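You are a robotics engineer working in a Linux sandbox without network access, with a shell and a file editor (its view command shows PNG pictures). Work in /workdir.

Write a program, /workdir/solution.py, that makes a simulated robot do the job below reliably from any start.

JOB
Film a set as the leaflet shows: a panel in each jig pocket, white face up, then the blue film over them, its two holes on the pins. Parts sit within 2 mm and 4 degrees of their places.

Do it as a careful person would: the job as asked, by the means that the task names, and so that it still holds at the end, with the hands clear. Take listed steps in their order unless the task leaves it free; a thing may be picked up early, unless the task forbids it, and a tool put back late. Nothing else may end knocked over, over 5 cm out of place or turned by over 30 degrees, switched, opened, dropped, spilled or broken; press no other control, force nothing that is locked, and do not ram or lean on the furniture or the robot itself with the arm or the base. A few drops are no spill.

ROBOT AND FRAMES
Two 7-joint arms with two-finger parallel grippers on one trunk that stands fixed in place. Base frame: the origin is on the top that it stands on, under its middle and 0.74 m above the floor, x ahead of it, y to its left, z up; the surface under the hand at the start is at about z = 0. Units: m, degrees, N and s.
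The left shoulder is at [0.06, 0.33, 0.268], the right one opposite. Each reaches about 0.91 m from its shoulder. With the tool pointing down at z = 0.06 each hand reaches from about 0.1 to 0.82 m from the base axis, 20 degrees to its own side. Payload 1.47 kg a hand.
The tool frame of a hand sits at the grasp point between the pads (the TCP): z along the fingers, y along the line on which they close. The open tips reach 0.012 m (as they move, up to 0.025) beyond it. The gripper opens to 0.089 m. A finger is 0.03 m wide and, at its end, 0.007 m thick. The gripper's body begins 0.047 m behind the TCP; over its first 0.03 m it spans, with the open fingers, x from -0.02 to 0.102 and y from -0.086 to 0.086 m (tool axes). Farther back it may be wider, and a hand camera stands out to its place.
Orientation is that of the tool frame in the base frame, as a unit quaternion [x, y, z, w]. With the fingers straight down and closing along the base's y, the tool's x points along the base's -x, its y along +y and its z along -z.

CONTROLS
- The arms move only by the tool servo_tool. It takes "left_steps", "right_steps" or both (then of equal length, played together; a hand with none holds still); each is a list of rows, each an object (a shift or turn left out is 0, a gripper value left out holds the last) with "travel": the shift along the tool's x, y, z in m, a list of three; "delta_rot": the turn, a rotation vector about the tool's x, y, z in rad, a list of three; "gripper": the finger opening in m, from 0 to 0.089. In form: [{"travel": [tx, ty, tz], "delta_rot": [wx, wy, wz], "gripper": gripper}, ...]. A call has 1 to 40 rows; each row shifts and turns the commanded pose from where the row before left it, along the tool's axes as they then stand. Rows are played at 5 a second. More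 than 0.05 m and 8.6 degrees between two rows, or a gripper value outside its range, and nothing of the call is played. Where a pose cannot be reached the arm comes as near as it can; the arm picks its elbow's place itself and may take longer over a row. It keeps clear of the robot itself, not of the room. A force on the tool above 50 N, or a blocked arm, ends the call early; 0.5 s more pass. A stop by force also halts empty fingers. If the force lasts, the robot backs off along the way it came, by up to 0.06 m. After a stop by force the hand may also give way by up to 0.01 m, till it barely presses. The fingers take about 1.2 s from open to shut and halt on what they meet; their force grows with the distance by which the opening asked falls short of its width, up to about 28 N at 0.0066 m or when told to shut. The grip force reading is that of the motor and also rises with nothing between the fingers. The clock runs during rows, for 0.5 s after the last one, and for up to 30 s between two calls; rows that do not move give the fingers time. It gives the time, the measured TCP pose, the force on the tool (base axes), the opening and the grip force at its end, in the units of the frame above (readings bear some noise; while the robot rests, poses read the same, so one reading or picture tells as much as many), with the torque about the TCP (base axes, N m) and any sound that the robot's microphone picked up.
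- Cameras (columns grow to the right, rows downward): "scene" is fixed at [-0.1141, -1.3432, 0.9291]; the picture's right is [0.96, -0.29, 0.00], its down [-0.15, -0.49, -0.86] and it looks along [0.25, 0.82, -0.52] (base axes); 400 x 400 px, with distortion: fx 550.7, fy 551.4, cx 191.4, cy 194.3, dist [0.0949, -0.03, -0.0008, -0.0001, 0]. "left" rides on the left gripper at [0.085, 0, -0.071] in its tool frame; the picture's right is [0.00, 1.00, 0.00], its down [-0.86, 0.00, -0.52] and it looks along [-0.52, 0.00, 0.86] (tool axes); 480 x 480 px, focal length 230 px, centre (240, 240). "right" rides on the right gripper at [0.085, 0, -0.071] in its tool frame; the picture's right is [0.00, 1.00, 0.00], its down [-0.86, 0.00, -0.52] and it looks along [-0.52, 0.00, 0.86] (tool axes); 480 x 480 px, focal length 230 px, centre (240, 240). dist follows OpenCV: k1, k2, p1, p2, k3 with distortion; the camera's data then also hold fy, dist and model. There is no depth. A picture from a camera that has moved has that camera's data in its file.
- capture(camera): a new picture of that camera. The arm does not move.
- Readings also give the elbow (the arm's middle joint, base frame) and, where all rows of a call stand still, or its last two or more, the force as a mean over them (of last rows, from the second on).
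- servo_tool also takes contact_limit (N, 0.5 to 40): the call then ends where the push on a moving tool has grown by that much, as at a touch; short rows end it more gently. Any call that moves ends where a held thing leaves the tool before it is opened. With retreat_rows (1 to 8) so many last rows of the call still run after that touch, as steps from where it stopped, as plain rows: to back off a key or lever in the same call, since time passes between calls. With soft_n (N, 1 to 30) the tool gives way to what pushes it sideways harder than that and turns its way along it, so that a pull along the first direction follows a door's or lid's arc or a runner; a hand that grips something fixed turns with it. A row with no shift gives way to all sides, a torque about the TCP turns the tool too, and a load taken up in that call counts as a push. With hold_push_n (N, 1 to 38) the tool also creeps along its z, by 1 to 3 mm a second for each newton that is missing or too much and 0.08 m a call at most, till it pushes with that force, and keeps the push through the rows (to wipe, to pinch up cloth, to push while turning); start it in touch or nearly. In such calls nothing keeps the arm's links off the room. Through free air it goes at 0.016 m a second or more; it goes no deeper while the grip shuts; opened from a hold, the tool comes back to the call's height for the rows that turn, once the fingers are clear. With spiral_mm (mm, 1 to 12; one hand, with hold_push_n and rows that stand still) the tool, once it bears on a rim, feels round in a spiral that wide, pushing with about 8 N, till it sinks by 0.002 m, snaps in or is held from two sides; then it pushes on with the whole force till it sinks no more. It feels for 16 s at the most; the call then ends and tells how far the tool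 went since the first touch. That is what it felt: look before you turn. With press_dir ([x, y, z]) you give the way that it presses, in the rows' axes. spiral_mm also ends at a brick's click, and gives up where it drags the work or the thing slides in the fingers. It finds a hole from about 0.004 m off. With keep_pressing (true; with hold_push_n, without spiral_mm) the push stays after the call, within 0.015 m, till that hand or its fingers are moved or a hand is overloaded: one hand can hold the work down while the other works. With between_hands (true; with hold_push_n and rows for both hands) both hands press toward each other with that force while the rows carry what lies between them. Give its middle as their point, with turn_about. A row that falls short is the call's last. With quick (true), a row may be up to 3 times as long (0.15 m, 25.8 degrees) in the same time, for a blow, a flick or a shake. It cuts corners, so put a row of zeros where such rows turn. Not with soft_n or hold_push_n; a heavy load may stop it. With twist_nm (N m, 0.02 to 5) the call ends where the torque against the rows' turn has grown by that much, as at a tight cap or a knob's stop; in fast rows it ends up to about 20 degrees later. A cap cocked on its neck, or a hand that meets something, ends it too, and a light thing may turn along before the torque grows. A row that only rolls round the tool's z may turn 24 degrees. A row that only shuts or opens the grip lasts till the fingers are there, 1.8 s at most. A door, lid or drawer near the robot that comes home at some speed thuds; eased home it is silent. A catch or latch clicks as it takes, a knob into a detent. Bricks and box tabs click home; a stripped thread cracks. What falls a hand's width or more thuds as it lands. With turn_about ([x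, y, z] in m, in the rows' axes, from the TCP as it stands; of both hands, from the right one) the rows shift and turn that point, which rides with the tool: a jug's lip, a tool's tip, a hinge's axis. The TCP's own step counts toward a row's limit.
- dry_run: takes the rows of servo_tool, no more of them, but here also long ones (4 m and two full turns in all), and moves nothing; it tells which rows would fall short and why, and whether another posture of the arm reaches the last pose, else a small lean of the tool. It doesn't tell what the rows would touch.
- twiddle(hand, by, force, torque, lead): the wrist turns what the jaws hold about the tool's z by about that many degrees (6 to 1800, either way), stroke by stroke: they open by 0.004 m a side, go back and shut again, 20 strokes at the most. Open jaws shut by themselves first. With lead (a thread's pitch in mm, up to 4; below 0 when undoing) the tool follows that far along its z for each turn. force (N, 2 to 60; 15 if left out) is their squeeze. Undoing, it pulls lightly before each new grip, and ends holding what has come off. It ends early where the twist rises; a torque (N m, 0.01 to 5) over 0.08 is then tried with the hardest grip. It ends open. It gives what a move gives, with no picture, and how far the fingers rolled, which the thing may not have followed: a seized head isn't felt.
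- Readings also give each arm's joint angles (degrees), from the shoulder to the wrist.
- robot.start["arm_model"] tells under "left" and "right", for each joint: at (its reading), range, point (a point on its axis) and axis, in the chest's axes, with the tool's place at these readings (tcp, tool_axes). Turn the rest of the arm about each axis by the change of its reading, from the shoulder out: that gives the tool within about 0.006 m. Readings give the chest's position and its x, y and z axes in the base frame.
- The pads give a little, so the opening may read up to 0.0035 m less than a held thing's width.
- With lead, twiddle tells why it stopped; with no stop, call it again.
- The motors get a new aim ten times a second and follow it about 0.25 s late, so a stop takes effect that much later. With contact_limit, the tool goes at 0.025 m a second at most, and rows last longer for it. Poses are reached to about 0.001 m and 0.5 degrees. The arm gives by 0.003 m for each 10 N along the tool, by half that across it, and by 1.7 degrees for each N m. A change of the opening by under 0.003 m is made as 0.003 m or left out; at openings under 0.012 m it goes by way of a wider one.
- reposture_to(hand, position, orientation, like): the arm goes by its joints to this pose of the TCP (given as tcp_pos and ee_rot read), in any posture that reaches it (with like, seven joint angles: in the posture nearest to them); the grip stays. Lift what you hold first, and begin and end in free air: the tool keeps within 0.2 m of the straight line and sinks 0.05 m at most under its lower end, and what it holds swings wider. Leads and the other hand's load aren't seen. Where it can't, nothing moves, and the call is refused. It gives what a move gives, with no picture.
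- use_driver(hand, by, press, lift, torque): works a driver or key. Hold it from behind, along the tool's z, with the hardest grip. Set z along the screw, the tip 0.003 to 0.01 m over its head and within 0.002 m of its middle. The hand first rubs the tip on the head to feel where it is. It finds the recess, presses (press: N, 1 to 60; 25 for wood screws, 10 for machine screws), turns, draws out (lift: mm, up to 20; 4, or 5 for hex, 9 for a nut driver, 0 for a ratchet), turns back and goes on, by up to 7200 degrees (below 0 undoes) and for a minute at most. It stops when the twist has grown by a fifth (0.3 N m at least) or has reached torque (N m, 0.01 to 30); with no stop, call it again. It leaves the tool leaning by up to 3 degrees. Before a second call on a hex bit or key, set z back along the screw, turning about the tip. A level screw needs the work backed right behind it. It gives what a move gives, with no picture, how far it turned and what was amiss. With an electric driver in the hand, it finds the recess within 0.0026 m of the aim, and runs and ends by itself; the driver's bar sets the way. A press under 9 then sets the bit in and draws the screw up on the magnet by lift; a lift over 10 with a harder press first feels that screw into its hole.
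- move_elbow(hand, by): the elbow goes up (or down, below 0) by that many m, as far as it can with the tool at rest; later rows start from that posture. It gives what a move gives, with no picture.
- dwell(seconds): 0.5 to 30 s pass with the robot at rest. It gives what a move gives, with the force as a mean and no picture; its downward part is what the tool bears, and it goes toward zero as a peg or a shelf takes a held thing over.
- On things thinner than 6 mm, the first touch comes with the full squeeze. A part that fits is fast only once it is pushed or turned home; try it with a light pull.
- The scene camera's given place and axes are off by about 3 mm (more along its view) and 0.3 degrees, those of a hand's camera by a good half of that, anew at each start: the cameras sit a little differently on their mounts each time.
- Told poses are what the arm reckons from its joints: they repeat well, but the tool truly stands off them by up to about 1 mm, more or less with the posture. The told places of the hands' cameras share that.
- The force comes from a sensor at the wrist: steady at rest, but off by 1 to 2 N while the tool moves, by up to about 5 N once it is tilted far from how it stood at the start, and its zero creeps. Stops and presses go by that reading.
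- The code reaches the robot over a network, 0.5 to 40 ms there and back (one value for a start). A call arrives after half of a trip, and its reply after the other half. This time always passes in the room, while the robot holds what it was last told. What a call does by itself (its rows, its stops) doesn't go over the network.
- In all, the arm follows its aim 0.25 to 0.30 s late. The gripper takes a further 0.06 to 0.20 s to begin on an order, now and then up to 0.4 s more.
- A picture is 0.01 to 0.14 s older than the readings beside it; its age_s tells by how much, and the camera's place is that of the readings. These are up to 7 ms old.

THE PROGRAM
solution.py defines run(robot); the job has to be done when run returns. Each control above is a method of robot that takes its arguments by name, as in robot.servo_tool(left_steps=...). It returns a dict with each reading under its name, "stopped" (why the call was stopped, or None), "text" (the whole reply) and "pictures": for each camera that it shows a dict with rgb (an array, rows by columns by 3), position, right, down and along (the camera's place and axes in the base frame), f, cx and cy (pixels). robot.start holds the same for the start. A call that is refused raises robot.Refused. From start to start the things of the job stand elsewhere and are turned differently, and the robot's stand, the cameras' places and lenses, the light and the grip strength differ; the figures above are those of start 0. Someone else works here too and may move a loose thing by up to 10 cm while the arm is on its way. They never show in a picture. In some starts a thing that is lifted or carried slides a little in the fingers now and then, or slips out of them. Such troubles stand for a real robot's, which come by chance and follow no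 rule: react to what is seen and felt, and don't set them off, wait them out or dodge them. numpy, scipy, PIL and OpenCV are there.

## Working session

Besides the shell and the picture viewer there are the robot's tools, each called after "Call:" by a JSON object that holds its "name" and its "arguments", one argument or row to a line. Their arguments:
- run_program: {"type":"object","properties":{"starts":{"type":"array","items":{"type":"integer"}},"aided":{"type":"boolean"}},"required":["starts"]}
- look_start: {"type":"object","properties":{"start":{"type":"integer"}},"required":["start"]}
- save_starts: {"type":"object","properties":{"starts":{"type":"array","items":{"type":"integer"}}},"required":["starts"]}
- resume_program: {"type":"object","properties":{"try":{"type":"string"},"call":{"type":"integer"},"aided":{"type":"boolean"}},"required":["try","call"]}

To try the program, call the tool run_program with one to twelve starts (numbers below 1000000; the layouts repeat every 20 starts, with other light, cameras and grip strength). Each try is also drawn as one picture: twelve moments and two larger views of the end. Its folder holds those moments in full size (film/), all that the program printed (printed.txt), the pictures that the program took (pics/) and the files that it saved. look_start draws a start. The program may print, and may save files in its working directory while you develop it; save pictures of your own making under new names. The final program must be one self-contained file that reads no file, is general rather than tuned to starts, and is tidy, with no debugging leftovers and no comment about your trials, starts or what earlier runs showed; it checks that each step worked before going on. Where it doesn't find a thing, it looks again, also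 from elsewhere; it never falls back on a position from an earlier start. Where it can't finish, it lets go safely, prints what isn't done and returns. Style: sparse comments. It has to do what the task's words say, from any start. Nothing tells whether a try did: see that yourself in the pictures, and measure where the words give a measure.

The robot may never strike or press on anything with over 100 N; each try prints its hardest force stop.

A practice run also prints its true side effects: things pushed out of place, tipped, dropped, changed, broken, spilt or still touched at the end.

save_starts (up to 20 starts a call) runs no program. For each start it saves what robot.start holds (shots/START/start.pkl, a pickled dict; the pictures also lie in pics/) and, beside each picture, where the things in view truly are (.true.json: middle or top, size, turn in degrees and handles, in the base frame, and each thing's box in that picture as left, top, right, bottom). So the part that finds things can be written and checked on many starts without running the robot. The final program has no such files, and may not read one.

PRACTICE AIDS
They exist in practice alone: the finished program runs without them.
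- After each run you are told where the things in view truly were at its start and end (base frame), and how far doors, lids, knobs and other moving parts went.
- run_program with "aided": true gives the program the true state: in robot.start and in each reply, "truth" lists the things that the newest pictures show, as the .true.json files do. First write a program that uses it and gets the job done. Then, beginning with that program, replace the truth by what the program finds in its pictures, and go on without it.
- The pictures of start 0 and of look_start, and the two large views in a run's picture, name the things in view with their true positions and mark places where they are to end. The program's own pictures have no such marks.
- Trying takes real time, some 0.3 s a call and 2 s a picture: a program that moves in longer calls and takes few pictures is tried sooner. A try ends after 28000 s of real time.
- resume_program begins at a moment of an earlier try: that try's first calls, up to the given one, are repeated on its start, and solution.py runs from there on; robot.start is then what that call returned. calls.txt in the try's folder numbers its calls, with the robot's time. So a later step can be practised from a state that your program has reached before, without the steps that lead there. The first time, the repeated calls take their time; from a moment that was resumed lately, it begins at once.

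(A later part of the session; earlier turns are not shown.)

View /workdir/v/a.png

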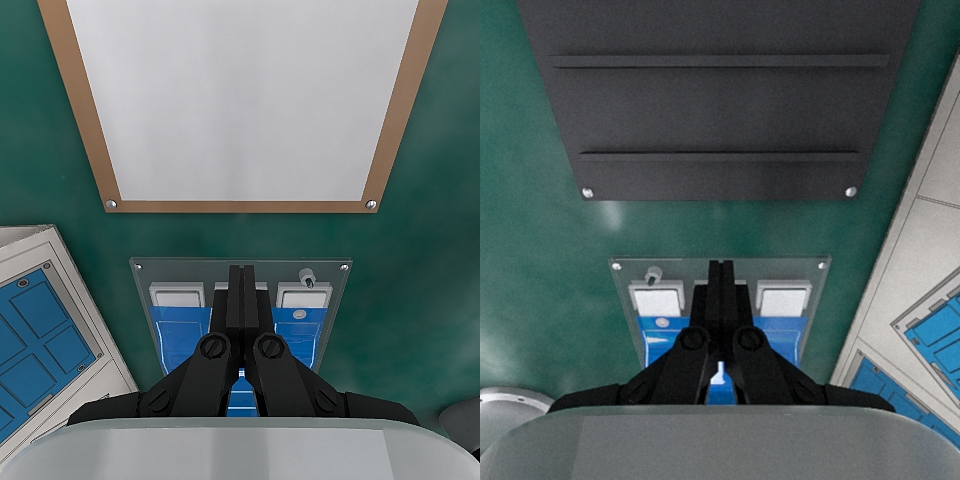

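```bash
cd /workdir && bash build.sh && wc -l parts/*.py solution.py && cat build.sh && cat parts/sheet.py
```

```text
    29 parts/base0.py
   123 parts/film.py
   138 parts/jig.py
   173 parts/motion.py
   203 parts/panels.py
    34 parts/rec.py
    76 parts/setup.py
   299 parts/sheet.py
   148 parts/view.py
  1194 solution.py
  2417 total
cat parts/{view,jig,film,motion,rec,panels,sheet,setup}.py $1 > solution.py; cat parts/{view,jig,film,motion}.py > lib.py; python -c "import solution"


SURVEY = (('right', (0.42, -0.42), -90), ('right', (0.1, -0.56), -180), ('right', (0.25, -0.2), -45),
          ('right', (0.55, -0.5), -60), ('left', (0.3, 0.1), 45), ('left', (0.3, 0.4), 90))
TAB_GRIP = 0.029  # the TCP over the film's face when it holds a tab
SPAN = 0.2105  # from TCP to TCP with the film taut
PIN_TIP = 0.0236
LOW = 0.08  # at this height the drooping sides of the spread film clear the pins
HIGH = 0.22  # and at this height it clears the panels even if it hangs from one tab
SIDE_BY_SIDE = 0.27  # the tray lies so far to the jig's left, the board so far to its right


def at_height(pose, z):
    return np.array([pose[0], pose[1], z, pose[3]])


def both_tabs(film, span):
    return {hand: (place(film, [0, side * span / 2, TAB_GRIP]), down(film[3])) for hand, side in SIDE.items()}


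class Film:
    """Both hands' work: the film, held by its tabs, onto the pins."""

    def __init__(self, arms, jig):
        self.arms, self.jig = arms, jig
        self.pose = None

    def locate(self):
        """Finds the film, looking first where it was last known."""
        arms, views = self.arms, []
        plan, again = list(SURVEY), 2
        if self.pose is not None:
            plan[:0] = self.viewpoints(self.pose)
        while plan:
            hand, spot, yaw = plan.pop(0)
            self.free_the_way(hand)
            views = views[-2:] + [arms.look_down(hand, spot, 0.42, yaw, 15)]
            score, rough = spot_film(views, spot, 0.32)
            self.pose = read_film(views, rough) if score > 0.55 else None
            log('film', round(score, 2), mm(rough), mm(self.pose))
            if self.pose is not None:
                return
            if score > 0.45 and again:
                plan[:0], again = self.viewpoints(rough), again - 1
        raise Unfinished('the film was not found lying flat')

    def viewpoints(self, film):
        hand = 'left' if film[1] > 0 else 'right'
        return [(hand, film[:2], polar(hand, film)[1] + SIDE[hand] * yaw) for yaw in (60, 120)]

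    def free_the_way(self, hand):
        self.arms.rise(hand, CLEAR)
        self.arms.park(OTHER[hand])

    def strain_of_both(self, film):
        return excess((abs(wrap(film[3] - self.jig[3])) - 25) / 5) + sum(
            self.arms.strain(hand, end_of(film, side)[:3], down(film[3]), -150) for hand, side in SIDE.items())

    def covers(self, middle, half):
        points = place(self.pose, box_corners(np.linspace(-FILM[0], FILM[0], 9), np.linspace(-FILM[1], FILM[1], 9), [0]))
        return (np.abs(points[:, :2] - middle) < half).all(axis=1).any()

    def resting_place(self, hand, side, flip, sides, for_both):
        """The best pose beside the jig for laying the film down with that hold on it, and its cost."""
        options = []
        for beside, dx, dy, yaw in itertools.product(sides, (-0.03, 0, 0.02), (-0.03, 0), (-24, -12, 0, 12, 24)):
            goal = self.jig + [dx, beside * (SIDE_BY_SIDE + dy), 0.01, yaw]
            start, end = end_of(goal, -0.6 * side)[:3], end_of(goal, side)[:3]
            near = wrist(hand, end, goal[3] + flip)
            laying = sum(self.arms.strain(hand, position, down(goal[3] + flip), near) for position in (start, end))
            uneven = abs(dx) * 10 + abs(dy) * 10 + abs(yaw) / 30 + 1.5 * (beside > 0)
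            options.append((laying + uneven + for_both * self.strain_of_both(goal), goal))
        return min(options, key=lambda option: option[0])

    def plan_move(self, sides, for_both):
        """The easiest tab, way of holding it and resting place."""
        options = []
        for side, flip in itertools.product((1, -1), (0, 180)):
            cost, goal = self.resting_place('right', side, flip, sides, for_both)
            options.append((cost + self.arms.strain('right', end_of(self.pose, side)[:3], down(self.pose[3] + flip)), side, flip, goal))
        log('  plans', [(round(float(o[0]), 1), o[1], o[2], mm(o[3]).round().tolist()) for o in sorted(options, key=lambda option: option[0])[:1]])
        return min(options, key=lambda option: option[0])[1:]

    def reach_tab(self, hand, side, flip=0, near=None):
        """Brings the open fingers down beside a tab without pressing the film, which would stick fast. Gives its foot, or None."""
        arms, end, views, foot = self.arms, end_of(self.pose, side), [], None
        arms.grip({hand: 0.04})
        arms.swing(hand, np.append(end[:2], max(arms.aim[hand][0][2], 0.15)), down(end[3] + flip), near=near)
        for height, pitch in ((0.14, 15), (0.07, 0), (0.1, 20), (0.09, -12)):
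            arms.go(hand, place(end, [0, -side * 0.004, height]), down(end[3] + flip, pitch))
            views.append(arms.look(hand))
            rim = fit_end(views, end, side)
            end = end if rim is None else rim
            foot = fit_flap(views, end, side)
            log('  end', hand, mm(rim), mm(foot))
            if foot is not None:
                break
        if foot is None:
            return None
        rot = down(foot[3] + flip)
        arms.go(hand, foot[:3] + UP * 0.06, rot)
        if not arms.reached(hand, foot[:3] + UP * 0.06):
            return None
        if not arms.go(hand, foot[:3] + UP * TAB_GRIP, rot, 0.003, contact_limit=3.0):
            foot[2] = arms.pose(hand)[0][2] - tip_reach(0.04)
            both('  touched', mm(foot))
        arms.settle({hand: (foot[:3] + UP * TAB_GRIP, rot)}, 0.001, 2)
        return foot

    def holds(self, hand):
        return self.arms.opening(hand) > 0.0003

    def let_go(self, *hands):
        arms = self.arms
        arms.grip({hand: 0.022 for hand in hands})
        arms.line({hand: (arms.aim[hand][0] + UP * 0.045, arms.aim[hand][1]) for hand in hands}, 0.015)

    def move(self, side, flip, goal):
        """Takes the film by one tab with the right hand and lays it beside the jig."""
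        self.free_the_way('right')
        if self.reach_tab('right', side, flip) is not None:
            self.arms.grip({'right': 0.0})
            if self.holds('right'):
                if self.hang('right', turn(self.pose[3]).apply([0, -side * 0.1, 0])):
                    self.roll_down('right', side, flip, goal)
        self.let_go('right')

    def hang(self, hand, inward):
        """Peels the film off from its held end and draws it back behind the fence."""
        arms = self.arms
        position, rot = arms.aim[hand]
        top = np.append((position + inward)[:2], CLEAR)
        radius = polar(hand, top)[0]
        top[:2] += (top[:2] - SHOULDER[hand]) * (np.clip(radius, 0.23, 0.64) / radius - 1)
        return arms.go(hand, top, rot, 0.012, contact_limit=30) and arms.go(hand, np.array([min(top[0], arms.fence), *top[1:]]), rot, 0.02)

    def roll_down(self, hand, side, flip, goal):
        """Lays the hanging film from its free end on, drawing it straight."""
        arms, yaw = self.arms, goal[3] + flip
        start, end = end_of(goal, -0.6 * side)[:3], end_of(goal, side)[:3]
        if self.holds(hand):
            arms.swing(hand, np.append(start[:2], CLEAR), down(yaw), 0.02, wrist(hand, end, yaw))
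        if self.holds(hand):
            arms.go(hand, start + UP * (TAB_GRIP + 0.215), down(yaw), 0.015)
            arms.go(hand, end_of(goal, 0.8 * side)[:3] + UP * (TAB_GRIP + 0.022), down(yaw), 0.012)
            arms.go(hand, end + UP * (TAB_GRIP + 0.004), down(yaw), 0.003, contact_limit=4.0)
            self.pose = goal
        log('  laid', arms.opening(hand), arms.force(hand), mm(arms.pose(hand)[0] - end))

    def lift(self):
        """Peels the film off with a tab in each hand and brings it, a little slack, over the jig."""
        arms, ends = self.arms, {}
        for hand in SIDE:
            arms.park(hand)
        for hand, side in SIDE.items():
            ends[hand] = self.reach_tab(hand, side, near=-150)
            if ends[hand] is None:
                return self.let_go(*ends)
        arms.grip({hand: 0.0 for hand in SIDE})
        if not all(self.holds(hand) for hand in SIDE):
            return self.let_go(*SIDE)
        start = (ends['left'] + ends['right']) / 2
        route = [(start + [0, 0, 0.05, 0], 0.024, 0.005), (at_height(start, LOW), 0.005, 0.005)]
        if not self.nearly_on():
            tops = [at_height(start + share * (self.jig - start), HIGH) for share in (0, 0.15, 0.3, 0.45)]
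            top = min(tops, key=lambda top: self.strain_of_both(top) + 20 * np.linalg.norm((top - start)[:2]))
            route += [(top, 0.005, 0.02), (at_height(self.jig, HIGH), 0.005, 0.02)]
        for pose, slack, step in route + [(at_height(self.jig, LOW), 0.005, 0.02)]:
            arms.line(both_tabs(pose, SPAN - slack), step)
            log('  lift', mm(pose).round(), [(arms.opening(hand), arms.force(hand)) for hand in SIDE])
            if not self.keeps_hold():
                return False
        return True

    def keeps_hold(self):
        """True if both tabs are still held; else lays the film aside with the hand that has it."""
        arms, held = self.arms, [hand for hand in SIDE if self.holds(hand)]
        if len(held) == 2:
            return True
        self.let_go(*[hand for hand in SIDE if hand not in held])
        for hand in held:
            side, tab = SIDE[hand], arms.pose(hand)[0]
            if tab[2] < HIGH and np.linalg.norm(tab[:2] - end_of(self.jig, side)[:2]) < 0.03:
                self.peel_off_panel(hand)
            arms.park(OTHER[hand])
            if self.hang(hand, np.array([0, -side * 0.1, 0]) * (arms.aim[hand][0][2] < 0.2)):
                self.roll_down(hand, side, 0, self.resting_place(hand, side, 0, (1, -1), True)[1])
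            self.let_go(hand)
        return False

    def peel_off_panel(self, hand):
        """The dropped end sticks to the panel under it: the free hand holds that down while the other lifts the film."""
        arms, free, side = self.arms, OTHER[hand], -SIDE[hand]
        yaw = self.jig[3] - side * 90

        def tip_at(y, z):
            return place(self.jig, [0, side * y, POCKETS[0, 2] + z + tip_reach(0)])

        arms.grip({free: 0.0})
        arms.go(free, tip_at(0.17, 0.08), arms.aim[free][1])
        arms.swing(free, tip_at(0.14, 0.05), down(yaw))
        view = arms.look(free)
        ys = np.arange(0.11, -0.01, -0.001)
        lines = place(self.jig, box_corners((-0.036, -0.028, 0.03, 0.038), side * ys, [POCKETS[0, 2]])).reshape(4, -1, 3)
        edge = ys[(view.sample(view.blue, lines).mean(axis=0) > 0.4).argmax()]
        both('  film edge', edge, 'held at', mm(arms.pose(hand)[0]))
        if edge > 0.08:
            return
        y = max(edge + 0.0165, 0.075)
        arms.go(free, tip_at(y + 0.015, 0.04), down(yaw))
        arms.go(free, tip_at(y + 0.015, 0.004), down(yaw), 0.01)
        arms.go(free, tip_at(y, 0.003), down(yaw), 0.005)
        arms.go(free, tip_at(y, -0.007), down(yaw), 0.003)
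        log('  press', mm(arms.pose(free)[0] - tip_at(y, 0)), arms.force(free))
        arms.go(hand, place(self.jig, [0, -side * 0.06, HIGH + TAB_GRIP]), arms.aim[hand][1], 0.005, contact_limit=25)
        log('  peeled', mm(arms.pose(hand)[0]), arms.force(hand), arms.force(free))
        arms.go(free, tip_at(y, 0.01), down(yaw), 0.005)
        arms.go(free, tip_at(0.17, 0.08), down(yaw))

    def see_ring(self, hand, droop):
        """The ring beside a held tab, or None."""
        view = self.arms.look(hand)
        from_tab = HOLE * [1, SIDE[hand], 1] - [0, SIDE[hand] * FILM[1], TAB_GRIP + droop]
        return fit_ring(view, view.tcp + turn(heading(view.rot)).apply(from_tab))

    def lay(self, pins):
        """Lowers the film step by step, steering each ring onto its pin, and lets go. True if both were seen on."""
        arms = self.arms
        goals = both_tabs(at_height(self.jig, 0.06), SPAN)
        idle = {hand: arms.force(hand) for hand in SIDE}
        droop, threaded, landed = dict.fromkeys(SIDE, 0.015), dict.fromkeys(SIDE, False), {}
        for step in range(26):
            arms.settle(goals, 0.0004, 3)
            if not self.keeps_hold():
                return False
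            heights = {hand: goals[hand][0][2] - TAB_GRIP for hand in SIDE}
            for hand, height in heights.items():
                force = arms.force(hand) - idle[hand]
                shift, sink = 0.0003 * (force - np.clip(force, -2, 2)), 0.002
                ring = self.see_ring(hand, droop[hand])
                if ring is not None:
                    off = (ring[:3] - pins[hand]) * [1, 1, 0]
                    threaded[hand] = ring[2] < PIN_TIP - 0.0015 and np.linalg.norm(off) < 0.0022
                    shift, droop[hand] = shift - off * (0.5 if threaded[hand] else 1), height - ring[2]
                    sink = max(ring[2] - PIN_TIP - 0.006, 0.003 if np.linalg.norm(off) < 0.0018 else 0.001)
                landed[hand] = force[2] > 2.2 or height < 0.0165
                if height < PIN_TIP and not threaded[hand]:
                    shift, sink = shift + turn(135 * step).apply([0.0007, 0, 0]), 0.0007
                if landed[hand] or (height < PIN_TIP and threaded[hand] and not threaded[OTHER[hand]]):
                    sink = 0
                height = max(height - sink, heights[OTHER[hand]] - 0.014)
                goals[hand] = np.append((arms.pose(hand)[0] + shift)[:2], height + TAB_GRIP), goals[hand][1]
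                log('  lay', step, hand, round(heights[hand] * 1000, 1), None if ring is None else (mm(ring[:3] - pins[hand] * [1, 1, 0]).round(1), round(float(ring[3]), 2)), force.round(1), 'T' * bool(threaded[hand]), 'L' * bool(landed[hand]))
            if all(threaded.values()) and all(landed.values()):
                break
        self.let_go(*SIDE)
        self.pose = at_height(self.jig, POCKETS[0, 2])
        return all(threaded.values())

    def on_pins(self, threaded):
        """True if both rings lie down round their pins; a ring that can't be made out counts as it was last seen."""
        self.arms.park('right')
        self.arms.rise('left', 0.1)
        offs = {1: [], -1: []}
        for offset, yaw in (((-0.01, 0), 0), ((-0.04, 0), 20), ((-0.03, 0.02), 45), ((-0.03, -0.03), 30)):
            view = self.arms.look_down('left', self.jig[:2] + offset, 0.17, yaw, 10)
            for side, seen in offs.items():
                pin = place(self.jig, HOLE * [1, side, 1] + [0, 0, 0.0155])
                ring = fit_ring(view, pin)
                if ring is not None:
                    seen.append(np.linalg.norm(view.on_plane(view.project(ring[:3]), pin[2]) - pin))
            log('  check', {side: np.array(seen) * 1000 for side, seen in offs.items()})
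            if all(seen and min(seen) < 0.0022 for seen in offs.values()):
                return True
        return all(min(seen) < 0.0022 if seen else threaded for seen in offs.values())

    def nearly_on(self):
        return np.linalg.norm((self.pose - self.jig)[:2]) < 0.015 and abs(wrap(self.pose[3] - self.jig[3])) < 8

    def make_ready(self, panels_in):
        """Gets the film off the jig and to where both hands can take it, if such a place is free. True if it was moved."""
        for moves in range(5):
            self.locate()
            if panels_in and self.nearly_on():
                return moves > 0
            on_jig = self.covers(self.jig[:2], (0.1, 0.125))
            log('  strain', self.strain_of_both(self.pose), on_jig)
            if self.strain_of_both(self.pose) < 6 and not on_jig:
                return moves > 0
            plan = self.plan_move((1, -1), True)
            if not panels_in and plan[2][1] > self.jig[1]:
                if not on_jig:
                    return moves > 0
                plan = self.plan_move((-1,), False)
            self.move(*plan)
        raise Unfinished('the film could not be laid out beside the jig')

    def put_on(self, pins):
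        return bool(self.lift()) and self.on_pins(self.lay(pins))
```

```bash
cd /workdir && cat parts/setup.py parts/motion.py parts/rec.py
```

```text
def find_jig(arms):
    for spot, yaw in (((0.32, -0.03), 0), ((0.32, -0.15), 45), ((0.32, 0.1), 45)):
        score, jig = spot_jig(arms.look_down('left', spot, 0.42, yaw, 15))
        log('jig', score, mm(jig))
        if score > 0.45:
            return jig
    raise Unfinished('the jig was not found')


def calibrate(arms, hand, jig, yaws):
    """Sets a camera's mount from views of the jig at different turns of the hand, and gives the jig's pose."""
    axes, fits = [], []
    for yaw in yaws:
        view = arms.look_down(hand, jig[:2] + [0.02, 0], 0.18, yaw, 15)
        fit = fit_jig(view, jig, (0.007, 0.004, 0.002))
        log('cal', mm(fit))
        if fit is not None:
            axes.append(view.axes)
            fits.append(fit)
    if len(fits) < 2:
        raise Unfinished('the jig is not clearly seen')
    terms = np.concatenate([np.hstack([np.eye(3)[:, :2], -a.T]) for a in axes])
    solution = np.linalg.lstsq(terms, np.concatenate([fit[:3] for fit in fits]), rcond=None)[0]
    arms.mount[hand] += solution[2:]
    log('mount', mm(solution[2:]), mm(solution[:2]))
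    return np.array([*solution[:2], 0, np.mean([fit[3] for fit in fits])])


def find_pin(arms, hand, jig):
    """Where a hand's camera has its pin from the pose in which that hand will hold the film."""
    position, rot = both_tabs(jig + [0, 0, 0.04, 0], SPAN)[hand]
    arms.swing(hand, position + UP * 0.04, rot, near=-150)
    arms.settle({hand: (position, rot)}, 0.001, 2)
    seen = fit_jig(arms.look(hand), jig)
    log('pin', mm(seen))
    return place(jig if seen is None else seen, HOLE * [1, SIDE[hand], 1])


def do_job(arms):
    for hand in SIDE:
        arms.rise(hand, CLEAR + 0.02)
    for hand in SIDE:
        arms.park(hand)
    jig = find_jig(arms)
    arms.keep_off_leaflet(jig)
    film = Film(arms, jig)
    film.make_ready(panels_in=False)
    pins = {}
    for hand in ('right', 'left'):
        arms.park(OTHER[hand])
        film.jig = jig = calibrate(arms, hand, jig, (SIDE[hand] * 90, 0))
        pins[hand] = find_pin(arms, hand, jig)
    pickle.dump((arms.mount, jig, pins), open('state.pkl', 'wb'))
    panels = Panels(arms, jig)
    panels.fill()
    for attempt in range(5):
        moved = film.make_ready(panels_in=True)
        if (moved or attempt) and not film.nearly_on() and panels.fill():
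            film.make_ready(panels_in=True)
        if film.put_on(pins):
            return
    raise Unfinished('the film is not on the pins')


def run(robot):
    arms = Arms(robot)
    try:
        do_job(arms)
        print('Done: six panels are seated and the film lies on both pins.')
    except Unfinished as reason:
        print('Not done:', reason)
    for hand in SIDE:
        arms.park(hand)
    log('end', [mm(arms.pose(h)[0]).round() for h in SIDE])


SHOULDER = {'left': np.array([0.06, 0.33]), 'right': np.array([0.06, -0.33])}
SIDE = {'left': 1, 'right': -1}
OTHER = {'left': 'right', 'right': 'left'}
SHOULDER_HEIGHT = 0.268
FLANGE = 0.247  # from the TCP back to the wrist
CLEAR = 0.31  # a hand this high passes over everything on the table


def excess(*terms):
    return sum(max(term, 0) ** 2 for term in terms)


def polar(hand, position):
    dx, dy = position[:2] - SHOULDER[hand]
    return np.hypot(dx, dy), np.degrees(np.arctan2(dy, dx))


def heading(rot):
    across = rot.apply([0, 1, 0])
    return np.degrees(np.arctan2(-across[0], across[1]))


def wrist(hand, position, yaw, near=0.0):
    """About what the last joint reads with the elbow up; past its range the elbow has to swing out."""
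    return near + wrap(SIDE[hand] * (yaw - polar(hand, position)[1]) - 180 - near)


class Arms:
    """Moves the hands in the base frame, keeping track of the pose that each was last told."""

    def __init__(self, robot):
        self.robot, self.state = robot, robot.start
        self.aim = {hand: self.pose(hand) for hand in SIDE}
        self.mount = {hand: np.zeros(3) for hand in SIDE}
        self.fence, self.leaflet = 0.3, None

    def keep_off_leaflet(self, jig):
        """The leaflet stands somewhere in a strip behind the jig."""
        self.fence, self.leaflet = jig[0] + 0.03, jig[:2] + [0.14, 0]

    def strain(self, hand, position, rot, near=0.0):
        """How awkward a pose is for the arm, and how close it comes to the columns, the leaflet or the wall."""
        radius = np.linalg.norm(position - rot.apply([0, 0, FLANGE]) - [*SHOULDER[hand], SHOULDER_HEIGHT])
        parts = position, position + rot.apply(CAMERA_PLACE)
        gap = min(min(np.linalg.norm(np.maximum([self.leaflet[0] - p[0], abs(p[1] - self.leaflet[1]) - 0.33], 0)), 0.78 - p[0])
                  for p in parts)
        column = min(polar(owner, p)[0] for owner in SIDE for p in parts)
        return excess((0.26 - radius) / 0.025, (radius - 0.64) / 0.03, (0.1 - gap) / 0.06, (0.16 - column) / 0.012,
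                      (abs(wrist(hand, position, heading(rot), near)) - 170) / 15)

    def reached(self, hand, position):
        return np.linalg.norm(self.pose(hand)[0] - position) < 0.005

    def pose(self, hand):
        return np.array(self.state[hand + '_tcp_pos']), Rot.from_quat(self.state[hand + '_ee_rot'])

    def force(self, hand):
        return np.array(self.state[hand + '_force'])

    def opening(self, hand):
        return self.state[hand + '_gripper_width']

    def look(self, hand):
        return View(self.robot.capture(camera=hand)['pictures'][hand], self.pose(hand), self.opening(hand), self.mount[hand])

    def look_down(self, hand, spot, height, yaw, pitch=0):
        """A picture from that height which has the spot well clear of the fingers."""
        rot = down(yaw, pitch)
        ray = rot.apply(np.array([0, -0.3, 1]) @ CAMERA_AXES)
        self.swing(hand, np.array([spot[0], spot[1], 0]) + ray * height / ray[2] - rot.apply(CAMERA_PLACE), rot)
        return self.look(hand)

    def rows(self, hand, path):
        rows, (position, rot) = [], self.aim[hand]
        for next_position, next_rot in path:
            rows.append({'travel': rot.inv().apply(next_position - position).tolist(),
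                         'delta_rot': (rot.inv() * next_rot).as_rotvec().tolist()})
            position, rot = next_position, next_rot
        return rows

    def play(self, paths, **options):
        """Follows a list of close poses for one hand or both. False if it was stopped or fell far short."""
        for first in range(0, len(next(iter(paths.values()))), 40):
            parts = {hand: path[first:first + 40] for hand, path in paths.items()}
            steps = {hand + '_steps': self.rows(hand, part) for hand, part in parts.items()}
            self.state = self.robot.servo_tool(**steps, **options)
            for hand, part in parts.items():
                self.update_aim(hand, *part[-1])
            if self.state['stopped'] or any(self.strayed(hand, *part[-1]) for hand, part in parts.items()):
                return False
        return True

    def strayed(self, hand, position, rot):
        now, now_rot = self.pose(hand)
        return np.linalg.norm(now - position) > 0.01 or (now_rot.inv() * rot).magnitude() > 0.05

    def update_aim(self, hand, position, rot):
        now, now_rot = self.pose(hand)
        loaded = np.linalg.norm(self.force(hand)) > 2.5
        if self.state['stopped'] or self.strayed(hand, position, rot) or not (loaded or self.reached(hand, position)):
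            self.aim[hand] = now, now_rot
        else:
            gain = 0.0 if loaded else 0.5
            self.aim[hand] = position + gain * (now - position), rot * Rot.from_rotvec(gain * (rot.inv() * now_rot).as_rotvec())

    def line(self, goals, step=0.04, **options):
        """Moves one hand or both straight to (position, orientation)."""
        spans = {hand: (np.asarray(position) - self.aim[hand][0], (self.aim[hand][1].inv() * rot).as_rotvec())
                 for hand, (position, rot) in goals.items()}
        count = int(max(max(np.linalg.norm(shift) / step, np.linalg.norm(spin) / 0.13) for shift, spin in spans.values())) + 1
        return self.play({hand: [(self.aim[hand][0] + shift * t, self.aim[hand][1] * Rot.from_rotvec(spin * t))
                                 for t in np.arange(1, count + 1) / count]
                          for hand, (shift, spin) in spans.items()}, **options)

    def go(self, hand, position, rot, step=0.04, **options):
        return self.line({hand: (position, rot)}, step, **options)

    def shift(self, hand, by, step=0.04, **options):
        return self.go(hand, self.aim[hand][0] + by, self.aim[hand][1], step, **options)

    def rise(self, hand, height):
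        if self.aim[hand][0][2] < height - 0.003:
            self.shift(hand, UP * (height - self.aim[hand][0][2]))

    def swing(self, hand, position, rot, step=0.04, near=None):
        """Moves round the shoulder and behind the fence, turning the way that the wrist has room for."""
        start, start_rot = self.aim[hand]
        joint = wrist(hand, start, heading(start_rot), self.state[hand + '_joint angles'][6])
        goal = wrist(hand, position, heading(rot), joint if near is None else near)
        if near is None and abs(goal) > 190:
            goal = wrap(goal)
        (r0, a0), (r1, a1) = polar(hand, start), polar(hand, position)
        spin = a1 - a0 + SIDE[hand] * (goal - joint)
        lean = (start_rot.inv() * turn(-spin) * rot).as_rotvec()
        t = np.linspace(0, 1, 400)[:, None]
        angle = np.radians(a0 + t * (a1 - a0))
        radius = np.minimum(r0 + t * (r1 - r0), (max(self.fence, start[0], position[0]) - 0.06) / np.maximum(np.cos(angle), 0.01))
        points = np.hstack([SHOULDER[hand] + radius * np.hstack([np.cos(angle), np.sin(angle)]), start[2] + t * (position[2] - start[2])])
        effort = np.maximum(np.linalg.norm(np.diff(points, axis=0), axis=1) / step,
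                            (np.radians(abs(spin)) + np.linalg.norm(lean)) / 399 / (3.2 * step)).cumsum()
        count = int(effort[-1]) + 1
        picks = np.minimum(np.searchsorted(effort, effort[-1] * np.arange(1, count + 1) / count) + 1, 399)
        return self.play({hand: [(points[i], turn(spin * t[i, 0]) * start_rot * Rot.from_rotvec(lean * t[i, 0])) for i in picks]})

    def settle(self, goals, within=0.0004, tries=5):
        """Repeats a move until the joints, which go in small jumps, leave the tools close to their poses."""
        for _ in range(tries):
            self.line(goals)
            if all(np.linalg.norm((self.pose(hand)[0] - position)[:2]) <= within for hand, (position, _) in goals.items()):
                break

    def grip(self, openings):
        self.state = self.robot.servo_tool(**{hand + '_steps': [{'gripper': width}, {}] for hand, width in openings.items()})

    def make_room(self, hand, rot, height):
        """Parks the other hand and raises this one, above the leaflet if it has far to turn."""
        far = abs(wrap(heading(rot) - heading(self.aim[hand][1]))) > 50
        self.rise(hand, CLEAR if far else height)
        self.park(OTHER[hand])

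    def park(self, hand):
        position = np.array([0.22, 0.53 * SIDE[hand], CLEAR + 0.02])
        if np.linalg.norm(self.aim[hand][0] - position) < 0.01:
            return
        self.rise(hand, CLEAR if self.aim[hand][0][0] > self.fence else 0.15)
        self.swing(hand, position, down(SIDE[hand] * 90))
        try:
            self.state = self.robot.move_elbow(hand=hand, by=0.3)
        except self.robot.Refused:
            pass
        self.aim[hand] = self.pose(hand)


import pickle, sys
_count = [0]
def _rec(self, hand):
    reply = self.robot.capture(camera=hand)
    pic = reply['pictures'][hand]
    f = sys._getframe(1)
    if f.f_code.co_name == 'look_down': f = f.f_back
    name = f'v{_count[0]:03d}_{hand}_{f.f_code.co_name}'
    _count[0] += 1
    pickle.dump((pic, self.opening(hand), self.mount[hand].copy(), self.pose(hand)), open(name + '.pkl', 'wb'))
    log('  [view]', name, 't=%.0f' % self.state['clock'])
    return View(pic, self.pose(hand), self.opening(hand), self.mount[hand])
Arms.look = _rec
_play = Arms.play
def _p(self, paths, **options):
    ok = _play(self, paths, **options)
    for hand, path in paths.items():
        err = np.linalg.norm(self.pose(hand)[0] - path[-1][0]); rerr = np.degrees((self.pose(hand)[1].inv() * path[-1][1]).magnitude())
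        if (not ok and 'contact_limit' not in options) or (ok and (err > 0.004 or rerr > 2)):
            both('  [short]', hand, mm(path[-1][0]), round(err * 1000, 1), round(rerr, 1), (self.state['stopped'] or ' '.join(l[l.find('('):] for l in self.state['text'].split('\n') if 'out of reach' in l))[:90], self.state[hand + '_joint angles'])
    if not ok and 'contact_limit' in options and 'changed by as much' not in (self.state['stopped'] or ''): both('  [stop]', self.state['stopped'])
    return ok
Arms.play = _p
np.set_printoptions(suppress=True, precision=2, linewidth=200)
def mm(p): return None if p is None else np.array(p) * ([1000, 1000, 1000, 1, 1, 1][:len(p)])
_log = open('log.txt', 'w')
def log(*a): print(*a, file=_log, flush=True)
VIEWS = False
_n = [0]
def both(*a):
    _n[0] += 1; log(*a)
    if _n[0] <= 4: print(*a)
```

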